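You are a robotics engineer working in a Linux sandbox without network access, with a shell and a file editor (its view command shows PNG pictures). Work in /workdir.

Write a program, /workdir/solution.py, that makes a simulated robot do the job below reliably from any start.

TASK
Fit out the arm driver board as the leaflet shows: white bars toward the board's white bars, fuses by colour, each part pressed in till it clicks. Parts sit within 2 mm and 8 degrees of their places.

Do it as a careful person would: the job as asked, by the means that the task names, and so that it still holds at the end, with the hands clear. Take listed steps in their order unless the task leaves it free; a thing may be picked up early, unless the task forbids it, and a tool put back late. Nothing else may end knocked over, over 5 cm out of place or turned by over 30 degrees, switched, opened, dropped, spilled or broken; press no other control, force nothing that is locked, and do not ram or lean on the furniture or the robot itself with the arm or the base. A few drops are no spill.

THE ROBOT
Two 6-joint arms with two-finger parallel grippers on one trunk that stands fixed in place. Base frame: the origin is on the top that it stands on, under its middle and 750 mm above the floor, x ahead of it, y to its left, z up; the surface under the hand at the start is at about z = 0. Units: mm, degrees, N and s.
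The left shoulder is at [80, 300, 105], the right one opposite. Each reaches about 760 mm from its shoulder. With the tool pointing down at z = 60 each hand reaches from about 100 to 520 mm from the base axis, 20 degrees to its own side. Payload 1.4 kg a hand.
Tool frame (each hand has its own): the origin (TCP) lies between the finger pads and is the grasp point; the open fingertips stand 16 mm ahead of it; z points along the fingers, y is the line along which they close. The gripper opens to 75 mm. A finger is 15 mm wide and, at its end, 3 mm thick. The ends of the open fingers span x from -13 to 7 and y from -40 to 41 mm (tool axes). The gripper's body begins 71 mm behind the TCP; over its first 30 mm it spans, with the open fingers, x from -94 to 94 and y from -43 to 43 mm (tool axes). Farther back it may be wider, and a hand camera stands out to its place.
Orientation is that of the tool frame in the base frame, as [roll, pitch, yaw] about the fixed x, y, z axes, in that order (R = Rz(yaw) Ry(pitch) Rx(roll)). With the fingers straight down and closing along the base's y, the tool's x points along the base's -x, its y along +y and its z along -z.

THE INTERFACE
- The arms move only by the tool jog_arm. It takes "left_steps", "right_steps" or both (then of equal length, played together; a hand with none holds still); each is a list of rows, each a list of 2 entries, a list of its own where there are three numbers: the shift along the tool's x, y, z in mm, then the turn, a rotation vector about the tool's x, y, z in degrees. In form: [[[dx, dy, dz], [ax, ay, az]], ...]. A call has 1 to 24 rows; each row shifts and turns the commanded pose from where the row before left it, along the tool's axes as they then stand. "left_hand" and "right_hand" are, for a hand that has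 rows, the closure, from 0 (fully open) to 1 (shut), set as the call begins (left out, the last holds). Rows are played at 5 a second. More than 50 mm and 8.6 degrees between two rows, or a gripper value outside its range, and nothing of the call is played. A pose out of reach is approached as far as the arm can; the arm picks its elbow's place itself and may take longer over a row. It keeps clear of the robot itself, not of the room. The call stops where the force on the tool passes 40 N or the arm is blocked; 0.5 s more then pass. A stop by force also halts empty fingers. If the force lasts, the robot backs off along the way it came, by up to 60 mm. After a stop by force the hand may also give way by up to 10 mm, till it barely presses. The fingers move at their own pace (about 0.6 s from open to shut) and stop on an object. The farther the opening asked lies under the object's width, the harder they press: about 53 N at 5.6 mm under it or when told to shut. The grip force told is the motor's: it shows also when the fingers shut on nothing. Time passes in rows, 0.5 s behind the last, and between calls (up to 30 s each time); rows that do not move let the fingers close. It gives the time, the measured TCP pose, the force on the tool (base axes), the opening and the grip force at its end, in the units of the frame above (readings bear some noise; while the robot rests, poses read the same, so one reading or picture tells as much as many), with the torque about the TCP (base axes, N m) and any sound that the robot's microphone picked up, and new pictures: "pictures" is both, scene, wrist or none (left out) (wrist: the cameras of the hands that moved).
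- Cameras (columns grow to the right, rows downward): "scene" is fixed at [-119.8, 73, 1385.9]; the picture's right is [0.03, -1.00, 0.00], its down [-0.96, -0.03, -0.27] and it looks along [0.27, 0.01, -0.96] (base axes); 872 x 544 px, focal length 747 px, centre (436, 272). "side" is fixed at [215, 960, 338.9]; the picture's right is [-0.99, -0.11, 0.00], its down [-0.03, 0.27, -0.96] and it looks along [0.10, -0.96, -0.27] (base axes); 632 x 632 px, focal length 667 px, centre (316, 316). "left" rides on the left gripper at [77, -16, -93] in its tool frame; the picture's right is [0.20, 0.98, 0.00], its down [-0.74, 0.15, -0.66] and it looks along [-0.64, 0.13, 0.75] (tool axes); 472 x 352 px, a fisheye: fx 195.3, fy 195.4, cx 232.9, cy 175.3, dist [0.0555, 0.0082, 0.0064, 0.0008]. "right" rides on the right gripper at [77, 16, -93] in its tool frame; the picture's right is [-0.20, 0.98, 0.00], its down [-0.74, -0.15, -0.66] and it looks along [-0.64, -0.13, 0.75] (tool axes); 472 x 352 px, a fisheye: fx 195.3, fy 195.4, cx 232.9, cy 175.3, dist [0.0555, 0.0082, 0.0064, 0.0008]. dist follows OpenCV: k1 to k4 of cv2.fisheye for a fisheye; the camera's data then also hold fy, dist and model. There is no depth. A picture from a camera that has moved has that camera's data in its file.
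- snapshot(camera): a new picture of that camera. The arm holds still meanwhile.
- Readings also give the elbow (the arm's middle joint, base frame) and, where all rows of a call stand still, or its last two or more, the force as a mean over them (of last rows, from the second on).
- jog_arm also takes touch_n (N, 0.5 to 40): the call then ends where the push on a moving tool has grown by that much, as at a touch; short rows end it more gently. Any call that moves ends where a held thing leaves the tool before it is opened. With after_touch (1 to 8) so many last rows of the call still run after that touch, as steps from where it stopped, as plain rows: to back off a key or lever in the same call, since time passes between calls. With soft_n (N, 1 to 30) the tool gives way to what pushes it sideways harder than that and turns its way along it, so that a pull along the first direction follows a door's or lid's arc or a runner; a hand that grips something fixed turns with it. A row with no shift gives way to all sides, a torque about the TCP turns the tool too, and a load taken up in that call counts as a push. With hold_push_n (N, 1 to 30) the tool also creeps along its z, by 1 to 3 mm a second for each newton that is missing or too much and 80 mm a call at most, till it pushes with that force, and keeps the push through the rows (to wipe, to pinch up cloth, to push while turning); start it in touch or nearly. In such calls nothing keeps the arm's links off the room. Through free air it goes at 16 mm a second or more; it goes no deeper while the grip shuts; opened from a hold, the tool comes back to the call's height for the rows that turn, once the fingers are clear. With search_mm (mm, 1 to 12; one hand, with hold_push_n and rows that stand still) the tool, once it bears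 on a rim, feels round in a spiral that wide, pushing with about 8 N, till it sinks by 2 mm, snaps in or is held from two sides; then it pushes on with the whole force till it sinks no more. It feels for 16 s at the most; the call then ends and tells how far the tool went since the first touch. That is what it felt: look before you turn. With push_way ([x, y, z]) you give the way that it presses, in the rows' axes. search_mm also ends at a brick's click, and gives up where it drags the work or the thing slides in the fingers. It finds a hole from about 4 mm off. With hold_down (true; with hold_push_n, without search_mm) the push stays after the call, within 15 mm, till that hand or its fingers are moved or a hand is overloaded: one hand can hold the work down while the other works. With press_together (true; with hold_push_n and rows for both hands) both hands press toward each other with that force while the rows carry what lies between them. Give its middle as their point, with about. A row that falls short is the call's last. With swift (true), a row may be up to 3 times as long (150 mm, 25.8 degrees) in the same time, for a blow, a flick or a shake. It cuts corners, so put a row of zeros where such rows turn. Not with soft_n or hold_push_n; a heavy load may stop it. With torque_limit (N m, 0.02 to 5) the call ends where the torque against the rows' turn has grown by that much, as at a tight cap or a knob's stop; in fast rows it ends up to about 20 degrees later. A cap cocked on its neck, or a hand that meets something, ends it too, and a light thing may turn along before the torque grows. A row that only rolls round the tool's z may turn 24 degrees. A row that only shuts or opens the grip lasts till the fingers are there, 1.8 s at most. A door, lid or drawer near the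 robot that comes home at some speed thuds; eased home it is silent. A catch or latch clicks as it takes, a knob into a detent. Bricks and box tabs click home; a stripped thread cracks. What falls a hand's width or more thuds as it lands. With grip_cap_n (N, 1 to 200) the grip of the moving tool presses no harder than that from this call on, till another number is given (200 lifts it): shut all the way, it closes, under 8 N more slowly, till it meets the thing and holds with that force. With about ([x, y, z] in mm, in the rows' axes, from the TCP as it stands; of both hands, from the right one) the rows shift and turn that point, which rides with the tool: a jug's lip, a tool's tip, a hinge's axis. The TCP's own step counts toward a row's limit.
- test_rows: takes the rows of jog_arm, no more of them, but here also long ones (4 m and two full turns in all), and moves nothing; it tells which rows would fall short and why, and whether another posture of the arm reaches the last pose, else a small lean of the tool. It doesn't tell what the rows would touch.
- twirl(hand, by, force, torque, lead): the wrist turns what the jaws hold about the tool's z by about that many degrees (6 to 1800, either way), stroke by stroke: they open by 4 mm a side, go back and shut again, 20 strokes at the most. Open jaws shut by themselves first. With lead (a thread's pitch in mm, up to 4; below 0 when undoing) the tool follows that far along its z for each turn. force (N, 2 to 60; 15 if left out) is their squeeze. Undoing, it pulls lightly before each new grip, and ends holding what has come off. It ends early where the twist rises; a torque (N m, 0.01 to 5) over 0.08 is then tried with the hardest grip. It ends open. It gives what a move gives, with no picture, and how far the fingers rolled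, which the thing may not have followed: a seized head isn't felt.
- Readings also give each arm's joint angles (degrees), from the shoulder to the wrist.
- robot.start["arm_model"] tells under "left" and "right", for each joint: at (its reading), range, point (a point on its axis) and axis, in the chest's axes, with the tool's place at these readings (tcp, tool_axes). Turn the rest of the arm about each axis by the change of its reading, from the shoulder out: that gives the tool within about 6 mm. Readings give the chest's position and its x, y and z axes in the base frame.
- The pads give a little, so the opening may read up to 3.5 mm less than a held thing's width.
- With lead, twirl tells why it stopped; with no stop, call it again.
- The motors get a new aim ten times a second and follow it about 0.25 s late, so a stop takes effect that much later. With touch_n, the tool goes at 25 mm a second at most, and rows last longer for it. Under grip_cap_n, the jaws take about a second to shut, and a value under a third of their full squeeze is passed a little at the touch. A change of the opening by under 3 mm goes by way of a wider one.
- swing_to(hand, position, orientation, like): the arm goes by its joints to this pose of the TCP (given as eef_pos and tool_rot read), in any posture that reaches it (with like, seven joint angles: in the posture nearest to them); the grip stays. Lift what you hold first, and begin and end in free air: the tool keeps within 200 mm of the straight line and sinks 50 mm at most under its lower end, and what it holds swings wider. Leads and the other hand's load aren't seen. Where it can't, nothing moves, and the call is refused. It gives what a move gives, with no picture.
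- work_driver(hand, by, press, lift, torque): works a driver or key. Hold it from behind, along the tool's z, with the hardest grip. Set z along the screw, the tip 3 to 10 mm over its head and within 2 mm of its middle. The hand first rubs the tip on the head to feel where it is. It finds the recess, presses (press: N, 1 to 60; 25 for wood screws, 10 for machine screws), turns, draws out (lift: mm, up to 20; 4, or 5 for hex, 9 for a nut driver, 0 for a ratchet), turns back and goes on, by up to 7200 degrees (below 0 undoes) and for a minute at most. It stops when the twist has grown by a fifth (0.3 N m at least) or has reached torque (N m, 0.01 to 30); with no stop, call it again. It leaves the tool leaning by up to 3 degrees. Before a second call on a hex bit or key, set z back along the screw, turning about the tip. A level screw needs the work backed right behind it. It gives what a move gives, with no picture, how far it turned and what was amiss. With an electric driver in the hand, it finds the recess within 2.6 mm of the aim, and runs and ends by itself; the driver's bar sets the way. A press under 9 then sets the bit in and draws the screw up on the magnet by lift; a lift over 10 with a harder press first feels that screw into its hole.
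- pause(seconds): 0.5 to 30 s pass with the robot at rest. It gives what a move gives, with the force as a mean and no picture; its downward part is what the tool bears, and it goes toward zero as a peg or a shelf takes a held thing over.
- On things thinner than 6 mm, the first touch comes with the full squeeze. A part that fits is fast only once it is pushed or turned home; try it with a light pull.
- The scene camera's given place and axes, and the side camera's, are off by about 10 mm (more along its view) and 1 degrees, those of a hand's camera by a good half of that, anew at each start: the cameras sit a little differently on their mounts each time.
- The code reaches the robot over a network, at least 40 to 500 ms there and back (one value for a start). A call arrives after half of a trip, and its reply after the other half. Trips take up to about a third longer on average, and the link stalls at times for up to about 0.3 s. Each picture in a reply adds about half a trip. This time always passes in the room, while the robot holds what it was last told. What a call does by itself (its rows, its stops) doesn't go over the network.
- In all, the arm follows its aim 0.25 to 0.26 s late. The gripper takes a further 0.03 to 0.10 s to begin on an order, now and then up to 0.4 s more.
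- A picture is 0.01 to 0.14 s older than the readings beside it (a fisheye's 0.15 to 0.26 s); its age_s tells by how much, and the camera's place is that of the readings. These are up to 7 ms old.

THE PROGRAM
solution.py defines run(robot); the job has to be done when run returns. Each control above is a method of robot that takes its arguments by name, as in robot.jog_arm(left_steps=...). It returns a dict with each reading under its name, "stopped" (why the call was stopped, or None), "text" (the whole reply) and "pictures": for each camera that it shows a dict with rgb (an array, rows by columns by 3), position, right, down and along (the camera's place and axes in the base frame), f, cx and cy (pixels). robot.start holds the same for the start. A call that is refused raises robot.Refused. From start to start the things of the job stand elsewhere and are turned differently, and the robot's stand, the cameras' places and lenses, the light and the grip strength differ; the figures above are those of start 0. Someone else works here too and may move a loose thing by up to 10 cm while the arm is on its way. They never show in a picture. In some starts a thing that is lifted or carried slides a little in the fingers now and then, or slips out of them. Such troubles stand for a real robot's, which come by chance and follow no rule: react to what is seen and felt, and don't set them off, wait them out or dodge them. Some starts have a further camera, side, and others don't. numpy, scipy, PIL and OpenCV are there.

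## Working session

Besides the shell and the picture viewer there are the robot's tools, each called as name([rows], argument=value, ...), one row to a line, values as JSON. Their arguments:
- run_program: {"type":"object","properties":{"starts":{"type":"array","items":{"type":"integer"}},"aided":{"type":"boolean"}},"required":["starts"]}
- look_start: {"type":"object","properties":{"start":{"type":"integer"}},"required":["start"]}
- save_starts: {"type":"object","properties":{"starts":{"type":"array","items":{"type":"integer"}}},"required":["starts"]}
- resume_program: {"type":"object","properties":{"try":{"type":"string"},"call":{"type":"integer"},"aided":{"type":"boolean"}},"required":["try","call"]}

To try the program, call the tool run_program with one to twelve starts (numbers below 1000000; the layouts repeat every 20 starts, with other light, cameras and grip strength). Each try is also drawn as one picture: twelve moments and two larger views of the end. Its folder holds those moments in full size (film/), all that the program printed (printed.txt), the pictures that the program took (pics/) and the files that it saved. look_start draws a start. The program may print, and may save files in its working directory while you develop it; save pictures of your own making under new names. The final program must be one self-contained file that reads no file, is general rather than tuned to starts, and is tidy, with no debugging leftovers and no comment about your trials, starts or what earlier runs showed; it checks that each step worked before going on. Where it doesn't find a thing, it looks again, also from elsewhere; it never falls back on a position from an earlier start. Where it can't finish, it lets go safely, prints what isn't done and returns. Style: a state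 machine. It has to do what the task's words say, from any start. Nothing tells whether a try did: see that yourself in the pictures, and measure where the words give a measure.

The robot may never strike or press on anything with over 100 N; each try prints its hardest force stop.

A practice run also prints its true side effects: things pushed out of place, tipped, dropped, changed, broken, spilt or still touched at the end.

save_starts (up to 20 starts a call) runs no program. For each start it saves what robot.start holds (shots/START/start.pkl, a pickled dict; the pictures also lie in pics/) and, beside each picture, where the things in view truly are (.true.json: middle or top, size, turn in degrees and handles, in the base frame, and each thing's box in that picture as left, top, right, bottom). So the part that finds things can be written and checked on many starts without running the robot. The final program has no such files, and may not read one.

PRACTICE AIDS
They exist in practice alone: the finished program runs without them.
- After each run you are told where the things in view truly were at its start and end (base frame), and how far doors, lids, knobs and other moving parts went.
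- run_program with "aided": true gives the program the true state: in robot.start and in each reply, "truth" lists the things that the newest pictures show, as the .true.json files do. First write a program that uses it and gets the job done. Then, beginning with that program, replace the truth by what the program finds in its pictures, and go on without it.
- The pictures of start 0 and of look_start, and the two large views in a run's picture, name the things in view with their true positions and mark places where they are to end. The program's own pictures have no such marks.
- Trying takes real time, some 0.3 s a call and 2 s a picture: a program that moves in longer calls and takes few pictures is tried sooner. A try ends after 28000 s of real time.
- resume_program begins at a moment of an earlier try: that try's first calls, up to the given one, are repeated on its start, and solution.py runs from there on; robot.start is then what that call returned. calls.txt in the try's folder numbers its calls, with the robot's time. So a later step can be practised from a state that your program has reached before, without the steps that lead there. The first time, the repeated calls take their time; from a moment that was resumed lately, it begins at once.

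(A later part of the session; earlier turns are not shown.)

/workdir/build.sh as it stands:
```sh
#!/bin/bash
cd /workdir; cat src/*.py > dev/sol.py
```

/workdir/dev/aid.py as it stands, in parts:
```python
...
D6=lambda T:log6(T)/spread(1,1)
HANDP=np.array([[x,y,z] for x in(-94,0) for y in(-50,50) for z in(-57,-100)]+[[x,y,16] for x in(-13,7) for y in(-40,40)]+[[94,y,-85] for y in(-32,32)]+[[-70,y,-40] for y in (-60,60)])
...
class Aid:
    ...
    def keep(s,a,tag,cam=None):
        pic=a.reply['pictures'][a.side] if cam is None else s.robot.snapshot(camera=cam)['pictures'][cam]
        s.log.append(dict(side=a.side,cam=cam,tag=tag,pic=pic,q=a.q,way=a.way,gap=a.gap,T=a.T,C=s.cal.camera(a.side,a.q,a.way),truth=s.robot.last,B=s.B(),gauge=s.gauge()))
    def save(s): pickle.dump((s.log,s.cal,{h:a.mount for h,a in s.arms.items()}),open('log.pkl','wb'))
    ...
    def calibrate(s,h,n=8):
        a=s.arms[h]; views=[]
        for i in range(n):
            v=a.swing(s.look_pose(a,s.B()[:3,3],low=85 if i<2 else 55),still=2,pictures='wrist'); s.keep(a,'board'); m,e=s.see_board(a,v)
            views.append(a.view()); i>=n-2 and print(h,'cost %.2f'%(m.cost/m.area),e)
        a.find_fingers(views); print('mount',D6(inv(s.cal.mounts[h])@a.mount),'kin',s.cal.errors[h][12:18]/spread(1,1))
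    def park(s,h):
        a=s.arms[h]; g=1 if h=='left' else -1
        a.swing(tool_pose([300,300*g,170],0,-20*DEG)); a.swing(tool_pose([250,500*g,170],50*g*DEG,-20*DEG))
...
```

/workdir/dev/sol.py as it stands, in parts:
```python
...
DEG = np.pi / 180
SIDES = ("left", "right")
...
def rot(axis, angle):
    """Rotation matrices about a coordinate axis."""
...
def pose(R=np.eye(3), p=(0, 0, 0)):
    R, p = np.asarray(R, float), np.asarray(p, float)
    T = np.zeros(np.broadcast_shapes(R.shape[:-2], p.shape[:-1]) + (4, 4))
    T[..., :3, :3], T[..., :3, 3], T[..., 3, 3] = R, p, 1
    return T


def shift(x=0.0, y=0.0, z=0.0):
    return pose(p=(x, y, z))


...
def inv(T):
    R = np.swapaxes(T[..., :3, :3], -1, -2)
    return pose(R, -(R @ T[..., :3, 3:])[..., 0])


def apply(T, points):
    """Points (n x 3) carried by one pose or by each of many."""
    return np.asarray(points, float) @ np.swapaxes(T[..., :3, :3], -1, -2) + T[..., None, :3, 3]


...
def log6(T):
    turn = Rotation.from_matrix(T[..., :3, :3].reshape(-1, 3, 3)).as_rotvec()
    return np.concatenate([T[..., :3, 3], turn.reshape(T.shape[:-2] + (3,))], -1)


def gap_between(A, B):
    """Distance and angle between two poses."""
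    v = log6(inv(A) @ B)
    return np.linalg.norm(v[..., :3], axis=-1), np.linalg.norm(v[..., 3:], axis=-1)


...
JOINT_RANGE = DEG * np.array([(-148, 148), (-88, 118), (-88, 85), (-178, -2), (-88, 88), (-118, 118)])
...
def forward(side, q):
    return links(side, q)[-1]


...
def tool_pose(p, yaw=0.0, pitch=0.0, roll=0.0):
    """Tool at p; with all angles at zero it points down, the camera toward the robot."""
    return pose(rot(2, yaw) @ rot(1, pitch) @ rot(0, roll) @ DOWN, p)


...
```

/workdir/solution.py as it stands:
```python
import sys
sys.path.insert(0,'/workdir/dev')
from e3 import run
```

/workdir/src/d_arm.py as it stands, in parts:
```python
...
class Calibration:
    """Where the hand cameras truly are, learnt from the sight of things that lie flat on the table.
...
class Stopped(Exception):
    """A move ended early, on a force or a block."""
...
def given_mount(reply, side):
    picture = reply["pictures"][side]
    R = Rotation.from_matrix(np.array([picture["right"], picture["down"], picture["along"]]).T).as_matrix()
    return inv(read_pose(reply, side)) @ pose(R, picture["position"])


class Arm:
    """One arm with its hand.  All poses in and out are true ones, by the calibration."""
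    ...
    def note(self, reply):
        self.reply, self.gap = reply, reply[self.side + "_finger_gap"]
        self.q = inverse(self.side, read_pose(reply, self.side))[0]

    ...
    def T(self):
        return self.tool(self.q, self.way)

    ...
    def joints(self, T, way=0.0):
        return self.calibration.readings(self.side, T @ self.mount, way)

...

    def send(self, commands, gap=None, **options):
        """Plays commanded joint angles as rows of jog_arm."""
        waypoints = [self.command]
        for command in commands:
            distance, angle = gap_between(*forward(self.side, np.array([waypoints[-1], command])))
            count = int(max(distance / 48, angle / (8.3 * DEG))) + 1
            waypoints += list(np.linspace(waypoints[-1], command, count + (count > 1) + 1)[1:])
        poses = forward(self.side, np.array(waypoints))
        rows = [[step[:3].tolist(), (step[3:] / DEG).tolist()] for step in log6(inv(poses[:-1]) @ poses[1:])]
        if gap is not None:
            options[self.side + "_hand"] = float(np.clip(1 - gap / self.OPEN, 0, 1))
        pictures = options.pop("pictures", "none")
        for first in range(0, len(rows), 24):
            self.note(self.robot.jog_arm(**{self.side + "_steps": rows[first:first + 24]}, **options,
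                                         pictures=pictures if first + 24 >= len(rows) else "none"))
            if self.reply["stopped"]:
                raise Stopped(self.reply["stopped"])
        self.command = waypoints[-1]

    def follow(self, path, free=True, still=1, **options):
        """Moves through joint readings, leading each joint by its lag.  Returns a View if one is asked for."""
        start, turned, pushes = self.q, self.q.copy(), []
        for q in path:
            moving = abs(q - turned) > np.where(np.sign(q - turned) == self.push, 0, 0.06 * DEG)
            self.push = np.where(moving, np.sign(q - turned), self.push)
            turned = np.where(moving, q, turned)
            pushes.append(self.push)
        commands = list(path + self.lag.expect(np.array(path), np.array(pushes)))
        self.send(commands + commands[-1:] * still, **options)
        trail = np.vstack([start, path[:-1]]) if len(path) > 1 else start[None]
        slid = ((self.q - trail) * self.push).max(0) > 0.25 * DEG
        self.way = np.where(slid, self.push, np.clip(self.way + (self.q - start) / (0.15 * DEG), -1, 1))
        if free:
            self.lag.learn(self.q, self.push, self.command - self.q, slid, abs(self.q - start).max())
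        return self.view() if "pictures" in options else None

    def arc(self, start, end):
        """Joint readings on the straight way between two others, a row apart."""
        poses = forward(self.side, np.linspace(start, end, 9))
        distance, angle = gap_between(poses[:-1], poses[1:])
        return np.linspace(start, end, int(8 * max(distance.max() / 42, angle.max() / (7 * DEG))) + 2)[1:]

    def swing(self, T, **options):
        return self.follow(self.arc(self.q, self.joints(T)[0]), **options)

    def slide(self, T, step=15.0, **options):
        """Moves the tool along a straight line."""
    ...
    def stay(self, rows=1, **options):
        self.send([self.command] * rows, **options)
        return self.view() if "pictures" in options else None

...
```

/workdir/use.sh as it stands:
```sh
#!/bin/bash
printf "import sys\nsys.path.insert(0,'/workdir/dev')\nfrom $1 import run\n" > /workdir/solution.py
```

run_program(starts=[2,5,17], aided=true)

```text
start 2: the program crashed; ended at 28 s after 16 calls; force stops 0; side effects: none; picture: runs/007_start2/film.png
truly, at the start (base frame, mm): arm driver board middle [313.0, -55.0, 13.0], turned -100.0 degrees; purple driver module middle [337.0, 58.0, 12.0], turned -91.0 degrees; purple driver module middle [180.0, -68.0, 14.0], turned -137.0 degrees; purple driver module middle [311.0, 299.0, 18.0], turned -180.0 degrees; purple driver module middle [260.0, 193.0, 19.0], turned 169.0 degrees; black processor module middle [476.0, 144.0, 12.0], turned -119.0 degrees; blue display module middle [422.0, 348.0, 13.0], turned -17.0 degrees; orange relay middle [480.0, -14.0, 17.0], turned 120.0 degrees; green terminal plug middle [444.0, -206.0, 16.0], turned -13.0 degrees; orange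 relay middle [191.0, -355.0, 17.0], turned 115.0 degrees; green terminal plug middle [326.0, -397.0, 16.0], turned -90.0 degrees; red fuse middle [235.0, -342.0, 6.0], turned 83.0 degrees; blue fuse middle [217.0, -427.0, 11.0], turned 90.0 degrees; yellow fuse middle [185.0, -250.0, 2.0], turned 38.0 degrees; fuses and relays tray middle [360.0, -325.0, 21.0], turned -90.0 degrees; modules tray middle [360.0, 225.0, 21.0], turned -90.0 degrees
truly, at the end (base frame, mm): arm driver board middle [313.0, -55.0, 13.0], turned -100.0 degrees; purple driver module middle [337.0, 58.0, 12.0], turned -91.0 degrees; purple driver module middle [180.0, -68.0, 14.0], turned -137.0 degrees; purple driver module middle [311.0, 299.0, 18.0], turned -180.0 degrees; purple driver module middle [260.0, 193.0, 19.0], turned 169.0 degrees; black processor module middle [476.0, 144.0, 12.0], turned -119.0 degrees; blue display module middle [422.0, 348.0, 13.0], turned -17.0 degrees; orange relay middle [480.0, -14.0, 17.0], turned 120.0 degrees; green terminal plug middle [444.0, -206.0, 16.0], turned -13.0 degrees; orange relay middle [191.0, -355.0, 17.0], turned 115.0 degrees; green terminal plug middle [326.0, -397.0, 16.0], turned -90.0 degrees; red fuse middle [235.0, -342.0, 6.0], turned 83.0 degrees; blue fuse middle [217.0, -427.0, 11.0], turned 90.0 degrees; yellow fuse middle [185.0, -250.0, 2.0], turned 38.0 degrees; red plug middle [250.0, -598.0, 10.0], turned -180.0 degrees; blue plug middle [212.0, -599.0, 9.0], turned -180.0 degrees
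oulder); short by 27.0 mm and 1.0 degrees)
   ! left hand out of reach, approached as far as the arm can : row 1 (row 1: joint 4 at its end (1 is at the shoulder); short by 38.0 mm and 2.0 degrees)
   ! left hand out of reach, approached as far as the arm can : row 1 (row 1: joint 4 at its end (1 is at the shoulder); short by 41.0 mm and 1.0 degrees)
   ! left hand out of reach, approached as far as the arm can : row 1 (row 1: joint 4 at its end (1 is at the shoulder); short by 42.0 mm and 7.0 degrees)
   ! left hand out of reach, approached as far as the arm can : row 1 (row 1: joint 4 at its end (1 is at the shoulder); short by 24.0 mm and 2.0 degrees)
/workdir/dev/aid.py:53: RuntimeWarning: invalid value encountered in scalar divide
  if m.cost/m.area<1.4: s.cal.add(v,s.k,m); s.cal.solve()
Traceback (most recent call last):
  File "/workdir/dev/e3.py", line 29, in run
    a.swing(survey_poses(h)[0]); s.calibrate(h)
                                 ~~~~~~~~~~~^^^
  File "/workdir/dev/aid.py", line 58, in calibrate
    v=a.swing(s.look_pose(a,s.B()[:3,3],low=85 if i<2 else 55),still=2,pictures='wrist'); s.keep(a,'board'); m,e=s.see_board(a,v)
  File "/workdir/dev/sol.py", line 700, in swing
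    return self.follow(self.arc(self.q, self.joints(T)[0]), **options)
           ~~~~~~~~~~~^^^^^^^^^^^^^^^^^^^^^^^^^^^^^^^^^^^^^^^^^^^^^^^^
  File "/workdir/dev/sol.py", line 685, in follow
    self.send(commands + commands[-1:] * still, **options)
    ~~~~~~~~~^^^^^^^^^^^^^^^^^^^^^^^^^^^^^^^^^^^^^^^^^^^^^
  File "/workdir/dev/sol.py", line 670, in send
    self.note(self.robot.jog_arm(**{self.side + "_steps": rows[first:first + 24]}, **options,
              ~~~~~~~~~~~~~~~~~~^^^^^^^^^^^^^^^^^^^^^^^^^^^^^^^^^^^^^^^^^^^^^^^^^^^^^^^^^^^^^
  File "/workdir/dev/aid.py", line 20, in call
    r=getattr(s.robot,name)(**k); s.take(r)
Refused: row 1 steps farther than a row can; nothing moved

start 5: the program crashed; ended at 22 s after 14 calls; force stops 0; side effects: none; picture: runs/007_start5/film.png
truly, at the start (base frame, mm): arm driver board middle [254.0, 49.0, 13.0], turned -10.0 degrees; purple driver module middle [434.0, 216.0, 18.0], turned -46.0 degrees; purple driver module middle [231.0, 295.0, 18.0], turned -16.0 degrees; purple driver module middle [287.0, 304.0, 18.0], turned 90.0 degrees; purple driver module middle [379.0, 420.0, 18.0], turned 10.0 degrees; black processor module middle [269.0, 401.0, 12.0], turned -104.0 degrees; blue display module middle [493.0, 309.0, 8.0], turned 24.0 degrees; orange relay middle [122.0, -165.0, 17.0], turned -124.0 degrees; green terminal plug middle [102.0, -39.0, 12.0], turned -138.0 degrees; orange relay middle [394.0, -117.0, 21.0], turned 163.0 degrees; green terminal plug middle [424.0, -272.0, 16.0], turned -8.0 degrees; red fuse middle [206.0, -288.0, 6.0], turned 91.0 degrees; blue fuse middle [208.0, -352.0, 6.0], turned -180.0 degrees; yellow fuse middle [241.0, -170.0, 6.0], turned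 -55.0 degrees; modules tray middle [310.0, 325.0, 21.0], turned -90.0 degrees; fuses and relays tray middle [310.0, -225.0, 21.0], turned -90.0 degrees
truly, at the end (base frame, mm): arm driver board middle [254.0, 49.0, 13.0], turned -10.0 degrees; purple driver module middle [434.0, 216.0, 18.0], turned -46.0 degrees; purple driver module middle [231.0, 295.0, 18.0], turned -16.0 degrees; purple driver module middle [287.0, 304.0, 18.0], turned 90.0 degrees; purple driver module middle [379.0, 420.0, 18.0], turned 10.0 degrees; black processor module middle [269.0, 401.0, 12.0], turned -104.0 degrees; blue display module middle [493.0, 309.0, 8.0], turned 24.0 degrees; orange relay middle [122.0, -165.0, 17.0], turned -124.0 degrees; green terminal plug middle [102.0, -39.0, 12.0], turned -138.0 degrees; orange relay middle [394.0, -117.0, 21.0], turned 163.0 degrees; green terminal plug middle [424.0, -272.0, 16.0], turned -8.0 degrees; red fuse middle [206.0, -288.0, 6.0], turned 91.0 degrees; blue fuse middle [208.0, -352.0, 6.0], turned -180.0 degrees; yellow fuse middle [241.0, -170.0, 6.0], turned -55.0 degrees; red plug middle [244.0, -498.0, 10.0], turned 180.0 degrees; green plug middle [282.0, -497.0, 11.0], turned 180.0 degrees
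 by 25.0 mm and 7.0 degrees)
   ! left hand out of reach, approached as far as the arm can : row 9 (row 9: joint 4 at its end (1 is at the shoulder); short by 13.0 mm and 2.0 degrees)
   ! left hand out of reach, approached as far as the arm can : row 1 (row 1: joint 4 at its end (1 is at the shoulder); short by 10.0 mm and 3.0 degrees)
   ! left hand out of reach, approached as far as the arm can : row 1 (row 1: joint 4 at its end (1 is at the shoulder); short by 31.0 mm and 2.0 degrees)
   ! left hand out of reach, approached as far as the arm can : row 1 (row 1: joint 4 at its end (1 is at the shoulder); short by 37.0 mm and 1.0 degrees)
   ! left hand out of reach, approached as far as the arm can : row 1 (row 1: joint 4 at its end (1 is at the shoulder); short by 47.0 mm and 3.0 degrees)
Traceback (most recent call last):
  File "/workdir/dev/e3.py", line 29, in run
    a.swing(survey_poses(h)[0]); s.calibrate(h)
                                 ~~~~~~~~~~~^^^
  File "/workdir/dev/aid.py", line 58, in calibrate
    v=a.swing(s.look_pose(a,s.B()[:3,3],low=85 if i<2 else 55),still=2,pictures='wrist'); s.keep(a,'board'); m,e=s.see_board(a,v)
  File "/workdir/dev/sol.py", line 700, in swing
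    return self.follow(self.arc(self.q, self.joints(T)[0]), **options)
           ~~~~~~~~~~~^^^^^^^^^^^^^^^^^^^^^^^^^^^^^^^^^^^^^^^^^^^^^^^^
  File "/workdir/dev/sol.py", line 685, in follow
    self.send(commands + commands[-1:] * still, **options)
    ~~~~~~~~~^^^^^^^^^^^^^^^^^^^^^^^^^^^^^^^^^^^^^^^^^^^^^
  File "/workdir/dev/sol.py", line 670, in send
    self.note(self.robot.jog_arm(**{self.side + "_steps": rows[first:first + 24]}, **options,
              ~~~~~~~~~~~~~~~~~~^^^^^^^^^^^^^^^^^^^^^^^^^^^^^^^^^^^^^^^^^^^^^^^^^^^^^^^^^^^^^
  File "/workdir/dev/aid.py", line 20, in call
    r=getattr(s.robot,name)(**k); s.take(r)
Refused: row 1 steps farther than a row can; nothing moved

start 17: the program crashed; ended at 24 s after 16 calls; force stops 0; side effects: none; picture: runs/007_start17/film.png
truly, at the start (base frame, mm): arm driver board middle [272.0, -102.0, 13.0], turned -100.0 degrees; purple driver module middle [426.0, -44.0, 14.0], turned -33.0 degrees; purple driver module middle [538.0, 265.0, 12.0], turned -7.0 degrees; purple driver module middle [179.0, 187.0, 14.0], turned 15.0 degrees; purple driver module middle [251.0, 91.0, 19.0], turned 136.0 degrees; black processor module middle [257.0, 286.0, 13.0], turned -78.0 degrees; blue display module middle [424.0, 288.0, 12.0], turned -25.0 degrees; orange relay middle [441.0, -459.0, 21.0], turned 156.0 degrees; green terminal plug middle [476.0, -150.0, 12.0], turned 14.0 degrees; orange relay middle [467.0, -285.0, 12.0], turned -50.0 degrees; green terminal plug middle [430.0, -275.0, 16.0], turned -23.0 degrees; red fuse middle [230.0, -370.0, 6.0], turned -119.0 degrees; blue fuse middle [271.0, -494.0, 6.0], turned -61.0 degrees; yellow fuse middle [239.0, -320.0, 6.0],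 turned 158.0 degrees; fuses and relays tray middle [344.0, -387.0, 21.0], turned -95.0 degrees; modules tray middle [360.0, 175.0, 21.0], turned -90.0 degrees
truly, at the end (base frame, mm): arm driver board middle [272.0, -102.0, 13.0], turned -100.0 degrees; purple driver module middle [426.0, -44.0, 14.0], turned -33.0 degrees; purple driver module middle [538.0, 265.0, 12.0], turned -7.0 degrees; purple driver module middle [179.0, 187.0, 14.0], turned 15.0 degrees; purple driver module middle [251.0, 91.0, 19.0], turned 136.0 degrees; black processor module middle [257.0, 286.0, 13.0], turned -78.0 degrees; blue display module middle [424.0, 288.0, 12.0], turned -25.0 degrees; orange relay middle [441.0, -459.0, 21.0], turned 156.0 degrees; green terminal plug middle [476.0, -150.0, 12.0], turned 14.0 degrees; orange relay middle [467.0, -285.0, 12.0], turned -50.0 degrees; green terminal plug middle [430.0, -275.0, 16.0], turned -23.0 degrees; red fuse middle [230.0, -370.0, 6.0], turned -119.0 degrees; blue fuse middle [271.0, -494.0, 6.0], turned -61.0 degrees; yellow fuse middle [239.0, -320.0, 6.0], turned 158.0 degrees; red plug middle [250.0, -648.0, 10.0], turned -180.0 degrees; blue plug middle [212.0, -649.0, 9.0], turned -180.0 degrees
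oulder); short by 25.0 mm and 1.0 degrees)
   ! left hand out of reach, approached as far as the arm can : row 1 (row 1: joint 4 at its end (1 is at the shoulder); short by 43.0 mm and 2.0 degrees)
   ! left hand out of reach, approached as far as the arm can : row 1 (row 1: joint 4 at its end (1 is at the shoulder); short by 44.0 mm and 2.0 degrees)
   ! left hand out of reach, approached as far as the arm can : row 1 (row 1: joint 4 at its end (1 is at the shoulder); short by 45.0 mm and 7.0 degrees)
   ! left hand out of reach, approached as far as the arm can : row 1 (row 1: joint 4 at its end (1 is at the shoulder); short by 22.0 mm and 2.0 degrees)
/workdir/dev/aid.py:53: RuntimeWarning: invalid value encountered in scalar divide
  if m.cost/m.area<1.4: s.cal.add(v,s.k,m); s.cal.solve()
Traceback (most recent call last):
  File "/workdir/dev/e3.py", line 29, in run
    a.swing(survey_poses(h)[0]); s.calibrate(h)
                                 ~~~~~~~~~~~^^^
  File "/workdir/dev/aid.py", line 58, in calibrate
    v=a.swing(s.look_pose(a,s.B()[:3,3],low=85 if i<2 else 55),still=2,pictures='wrist'); s.keep(a,'board'); m,e=s.see_board(a,v)
  File "/workdir/dev/sol.py", line 700, in swing
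    return self.follow(self.arc(self.q, self.joints(T)[0]), **options)
           ~~~~~~~~~~~^^^^^^^^^^^^^^^^^^^^^^^^^^^^^^^^^^^^^^^^^^^^^^^^
  File "/workdir/dev/sol.py", line 685, in follow
    self.send(commands + commands[-1:] * still, **options)
    ~~~~~~~~~^^^^^^^^^^^^^^^^^^^^^^^^^^^^^^^^^^^^^^^^^^^^^
  File "/workdir/dev/sol.py", line 670, in send
    self.note(self.robot.jog_arm(**{self.side + "_steps": rows[first:first + 24]}, **options,
              ~~~~~~~~~~~~~~~~~~^^^^^^^^^^^^^^^^^^^^^^^^^^^^^^^^^^^^^^^^^^^^^^^^^^^^^^^^^^^^^
  File "/workdir/dev/aid.py", line 20, in call
    r=getattr(s.robot,name)(**k); s.take(r)
Refused: row 1 steps farther than a row can; nothing moved
```

```bash
ls /workdir/runs
```

```text
002_start2
003_start16
004_start0
005_start2
006_start2
007_start17
007_start2
007_start5
```

```bash
cd /workdir; export OMP_NUM_THREADS=1 OPENBLAS_NUM_THREADS=1; python - <<'E'
s=open('src/d_arm.py').read()
a=s.index("    def send(self"); b=s.index("    def follow(self")
s=s[:a]+'''    def send(self, commands, gap=None, pictures="none", **options):
        """Plays commanded joint angles as rows of jog_arm."""
        waypoints = [self.command]
        for command in np.clip(commands, JOINT_RANGE[:, 0] + 0.4 * DEG, JOINT_RANGE[:, 1] - 0.4 * DEG):
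            waypoints += list(self.arc(waypoints[-1], command, 48, 8.3))
        poses = forward(self.side, np.array(waypoints))
        rows = [[step[:3].tolist(), (step[3:] / DEG).tolist()] for step in log6(inv(poses[:-1]) @ poses[1:])]
        if gap is not None:
            options[self.side + "_hand"] = float(np.clip(1 - gap / self.OPEN, 0, 1))
        for first in range(0, len(rows), 24):
            self.note(self.robot.jog_arm(**{self.side + "_steps": rows[first:first + 24]}, **options,
                                         pictures=pictures if first + 24 >= len(rows) else "none"))
            if self.reply["stopped"] or "out of reach" in self.reply["text"]:
                self.command, self.push = self.q, np.zeros(6)
                raise Stopped(self.reply["stopped"] or "out of reach")
        self.command = waypoints[-1]

'''+s[b:]
a=s.index("    def arc(self"); b=s.index("    def swing(self")
s=s[:a]+'''    def arc(self, start, end, mm=42, degrees=7):
        """Joint angles on the straight way from start to end, no more than a row apart."""
        count = 1
        while True:
            path = np.linspace(start, end, count + 1)
            poses = forward(self.side, path)
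            distance, angle = gap_between(poses[:-1], poses[1:])
            excess = max(distance.max() / mm, angle.max() / (degrees * DEG))
            if excess <= 1:
                return path[1:]
            count = int(count * excess) + 1

'''+s[b:]
open('src/d_arm.py','w').write(s)
E
./build.sh; cat > dev/e4.py <<'E'
from aid import *
def gr(p,close,appr,tip=10):
    y,z=np.array(close,float),np.array(appr,float); return pose(np.array([np.cross(y,z),y,z]).T,p)@shift(0,0,-tip)
def find(A,B,GA,GB,rng):
    N=40000; T=pose(Rotation.random(N,random_state=1).as_matrix(),rng.uniform([170,-100,90],[380,100,200],(N,3)))
    m=np.minimum(A.joints(T@GA)[1],B.joints(T@GB)[1]); low=np.minimum(apply(T@GA,HANDP)[...,2].min(1),apply(T@GB,HANDP)[...,2].min(1))
    xs=np.minimum(apply(T@GA,HANDP)[...,0].min(1),apply(T@GB,HANDP)[...,0].min(1))
    side=(T@GA@shift(0,0,-100))[:,1,3]-(T@GB@shift(0,0,-100))[:,1,3]
    sc=np.where((low>60)&(xs>80)&(side<-40),m,-9); i=sc.argmax(); print('feasible',(sc>.1).sum(),'best',sc[i],T[i,:3,3],'A',(T[i]@GA)[:3,2],A.joints(T[i]@GA)[0]/DEG,'B',(T[i]@GB)[:3,2],B.joints(T[i]@GB)[0]/DEG); return T[i]
GA=gr((0,0,6),(1,0,0),(0,1,0),12); GB=gr((0,0,15),(0,1,0),(0,0,-1))
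if GA[2,0]<0: GA=gr((0,0,6),(-1,0,0),(0,1,0),12)
def run(robot):
    s=Aid(robot); s.park('right'); s.calibrate('left',6); s.park('left'); s.arms['right'].swing(tool_pose([300,-300,170],0,-20*DEG)); s.calibrate('right',6)
    A,B=s.arms['right'],s.arms['left']; T=find(A,B,GA,GB,s.rng)
    A.swing(tool_pose([300,-200,170],30*DEG,-20*DEG)); A.swing(T@GA,gap=19); B.swing(tool_pose([300,300,170],0,-20*DEG)); B.swing(T@GB@shift(0,0,-120),gap=14)
    for d in(80,50,30,20,12,6,0):
        W=T@GB@shift(0,0,-d)
        try: B.slide(W,still=2,pictures='both')
        except Stopped as e: print('stopped',e)
        print(d,D6(inv(W)@B.T),B.reply['left_force'],B.reply['right_force']); s.keep(B,'hand %d'%d)
    B.stay(3,gap=5,pictures='both'); print(B.gap,B.reply['left_force']); A.stay(1,pictures='wrist'); s.keep(A,'hand A'); s.keep(A,'hand scene','scene')
    B.slide(T@GB@shift(0,0,-60)); s.save()
if __name__=='__main__':
    st=pickle.load(open('/workdir/shots/0/start.pkl','rb')); R=type('R',(),dict(start=st)); cal=Calibration({h:given_mount(st,h) for h in SIDES}); A,B=Arm(R,'right',cal),Arm(R,'left',cal); print(GA)
    for F in(np.eye(4),pose(rot(2,np.pi))): find(A,B,GA,GB@F,np.random.default_rng(0))
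E
python dev/e4.py; ./use.sh e4
```

```text
[[  0.   1.   0.   0.]
 [  0.   0.   1. -12.]
 [  1.   0.   0.   6.]
 [  0.   0.   0.   1.]]
feasible 427 best 0.7042823573908564 [295.29 -32.25 152.26] A [ 0.12  0.82 -0.55] [ 23.42  -8.38  38.34 -68.05  45.2  -73.2 ] B [ 0.86 -0.36 -0.36] [-69.28 -14.48  44.65 -91.19  42.66  56.97]
feasible 209 best 0.5288444077165468 [297.69 -53.88 120.93] A [-0.14  0.79 -0.59] [ 18.26   8.79  24.44 -44.16  53.08 -47.03] B [ 0.88 -0.17 -0.45] [-81.86  14.97  27.71 -76.26  57.7  -86.96]
```

```bash
cd /workdir; ls; ls dev src tmp runs; wc -l src/*.py dev/*.py; cat src/a_geometry.py
```

```text
build.sh
dev
mont.py
pics
runs
shots
solution.py
src
start0
tmp
use.sh
dev:
__pycache__
aid.py
base.py
boardm.py
e1.py
e2.py
e3.py
e4.py
fingerm.py
ref.py
refine.py
sol.py
vis.py
viz.py

runs:
002_start2
003_start16
004_start0
005_start2
006_start2
007_start17
007_start2
007_start5

src:
a_geometry.py
b_vision.py
c_models.py
d_arm.py

tmp:
B1.pkl
DRV.pkl
F1.pkl
TM.pkl
a.png
b.png
bres.pkl
c1.py
f.py
f2.py
g.py
k.py
kin.py
kin2.py
kin3.py
kinD.pkl
lag.py
r1.py
r2.py
sc0.png
sc12.png
sc16.png
sc4.png
sc8.png
sh.py
t.py
   150 src/a_geometry.py
   264 src/b_vision.py
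    76 src/c_models.py
   254 src/d_arm.py
    76 dev/aid.py
    79 dev/base.py
    32 dev/boardm.py
    41 dev/e1.py
    37 dev/e2.py
    39 dev/e3.py
    25 dev/e4.py
    10 dev/fingerm.py
   102 dev/ref.py
    32 dev/refine.py
   744 dev/sol.py
   135 dev/vis.py
    27 dev/viz.py
  2123 total
"""Fits out the arm driver board with its thirteen parts, in the leaflet's order.

Everything is seen with the hand cameras, by matching rendered models to the
pictures.  Units are mm and radians; poses are 4 x 4 matrices.
"""
import copy
import itertools
from dataclasses import dataclass, field

import cv2
import numpy as np
from scipy.spatial import ConvexHull
from scipy.spatial.transform import Rotation

DEG = np.pi / 180
SIDES = ("left", "right")


# ------------------------------------------------------------------ geometry

def rot(axis, angle):
    """Rotation matrices about a coordinate axis."""
    angle = np.asarray(angle, float)
    i, j = (axis + 1) % 3, (axis + 2) % 3
    R = np.zeros(angle.shape + (3, 3))
    R[..., axis, axis] = 1
    R[..., i, i] = R[..., j, j] = np.cos(angle)
    R[..., j, i] = np.sin(angle)
    R[..., i, j] = -R[..., j, i]
    return R


def pose(R=np.eye(3), p=(0, 0, 0)):
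    R, p = np.asarray(R, float), np.asarray(p, float)
    T = np.zeros(np.broadcast_shapes(R.shape[:-2], p.shape[:-1]) + (4, 4))
    T[..., :3, :3], T[..., :3, 3], T[..., 3, 3] = R, p, 1
    return T


def shift(x=0.0, y=0.0, z=0.0):
    return pose(p=(x, y, z))


def flat_pose(x, y, yaw, z=0.0):
    return pose(rot(2, yaw), np.stack(np.broadcast_arrays(x, y, z), -1))


def yaw_of(T):
    return np.arctan2(T[..., 1, 0], T[..., 0, 0])


def inv(T):
    R = np.swapaxes(T[..., :3, :3], -1, -2)
    return pose(R, -(R @ T[..., :3, 3:])[..., 0])


def apply(T, points):
    """Points (n x 3) carried by one pose or by each of many."""
    return np.asarray(points, float) @ np.swapaxes(T[..., :3, :3], -1, -2) + T[..., None, :3, 3]


def exp6(v):
    """Pose from a shift and a rotation vector."""
    v = np.asarray(v, float)
    R = Rotation.from_rotvec(v[..., 3:].reshape(-1, 3)).as_matrix()
    return pose(R.reshape(v.shape[:-1] + (3, 3)), v[..., :3])


def log6(T):
    turn = Rotation.from_matrix(T[..., :3, :3].reshape(-1, 3, 3)).as_rotvec()
    return np.concatenate([T[..., :3, 3], turn.reshape(T.shape[:-2] + (3,))], -1)


def gap_between(A, B):
    """Distance and angle between two poses."""
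    v = log6(inv(A) @ B)
    return np.linalg.norm(v[..., :3], axis=-1), np.linalg.norm(v[..., 3:], axis=-1)


def blend(A, B, shares):
    """Poses on the straight way from A to B."""
    return A @ exp6(np.multiply.outer(shares, log6(inv(A) @ B)))


def spread(mm, degrees):
    """Standard deviations of a pose."""
    return np.r_[np.broadcast_to(mm, 3), np.broadcast_to(degrees, 3) * DEG]


# ---------------------------------------------------------------- kinematics

ARM_FOOT = {"left": (60, 300, 0), "right": (60, -300, 0)}
JOINT_AXES = (2, 1, 1, 1, 0, 2)
JOINT_STEPS = ((0, 0, 105), (20, 0, 0), (0, 0, 264), (245, 0, 60), (0, 0, -74), (0, 0, 0))
JOINT_RANGE = DEG * np.array([(-148, 148), (-88, 118), (-88, 85), (-178, -2), (-88, 88), (-118, 118)])
LINK_MASSES = ((1, 1.2, (0, 0, 132)), (2, 1.0, (120, 0, 55)), (3, 0.46, (50, 0, -55)),
               (4, 0.35, (0, 0, -5)), (5, 0.65, (-5, 0, -85)))
DOWN = np.diag([-1.0, 1.0, -1.0])
WRIST_IN_TOOL = np.array([-44, 0, -166.3])


def links(side, q):
    """Nominal frames of the six joints and of the tool."""
    q = np.asarray(q, float)
    frames = [pose(p=ARM_FOOT[side])]
    for j in range(6):
        frames.append(frames[-1] @ pose(rot(JOINT_AXES[j], q[..., j]), JOINT_STEPS[j]))
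    return frames[1:] + [frames[-1] @ pose(DOWN, WRIST_IN_TOOL)]


def forward(side, q):
    return links(side, q)[-1]


def inverse(side, T):
    """Joint angles for nominal tool poses, and the margin to the end of their range."""
    R = T[..., :3, :3]
    wrist = T[..., :3, 3] + R @ WRIST_IN_TOOL - ARM_FOOT[side]
    q1 = np.arctan2(wrist[..., 1], wrist[..., 0])
    M = rot(2, -q1) @ R @ DOWN
    pitch = np.arctan2(M[..., 0, 2], M[..., 2, 2])
    q5 = -np.arcsin(np.clip(M[..., 1, 2], -1, 1))
    q6 = np.arctan2(M[..., 1, 0], M[..., 1, 1])
    out = np.hypot(wrist[..., 0], wrist[..., 1]) - 20 + 74 * np.sin(pitch)
    up = wrist[..., 2] - 105 + 74 * np.cos(pitch)
    span, upper, fore = np.hypot(out, up), 264, np.hypot(245, 60)
    bend = np.arccos(np.clip((span ** 2 + upper ** 2 - fore ** 2) / (2 * span * upper), -1, 1))
    q2 = np.arctan2(out, up) - bend
    q23 = np.arctan2(60, 245) - np.arctan2(up - upper * np.cos(q2), out - upper * np.sin(q2))
    q = np.stack([q1, q2, q23 - q2, pitch - q23, q5, q6], -1)
    margin = np.minimum(q - JOINT_RANGE[:, 0], JOINT_RANGE[:, 1] - q).min(-1)
    return q, np.minimum(margin, (upper + fore - span) / 200)


def gravity_load(q):
    """Rough torque of the arm's own weight on each joint, in N m."""
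    frames = links("left", q)
    load = np.zeros(np.shape(q))
    for link, mass, centre in LINK_MASSES:
        point = apply(frames[link], [centre])[..., 0, :]
        for j in range(link + 1):
            lever, axis = point - frames[j][..., :3, 3], frames[j][..., :3, JOINT_AXES[j]]
            load[..., j] += mass * 0.00981 * (lever[..., 0] * axis[..., 1] - lever[..., 1] * axis[..., 0])
    return load


def tool_pose(p, yaw=0.0, pitch=0.0, roll=0.0):
    """Tool at p; with all angles at zero it points down, the camera toward the robot."""
    return pose(rot(2, yaw) @ rot(1, pitch) @ rot(0, roll) @ DOWN, p)
```

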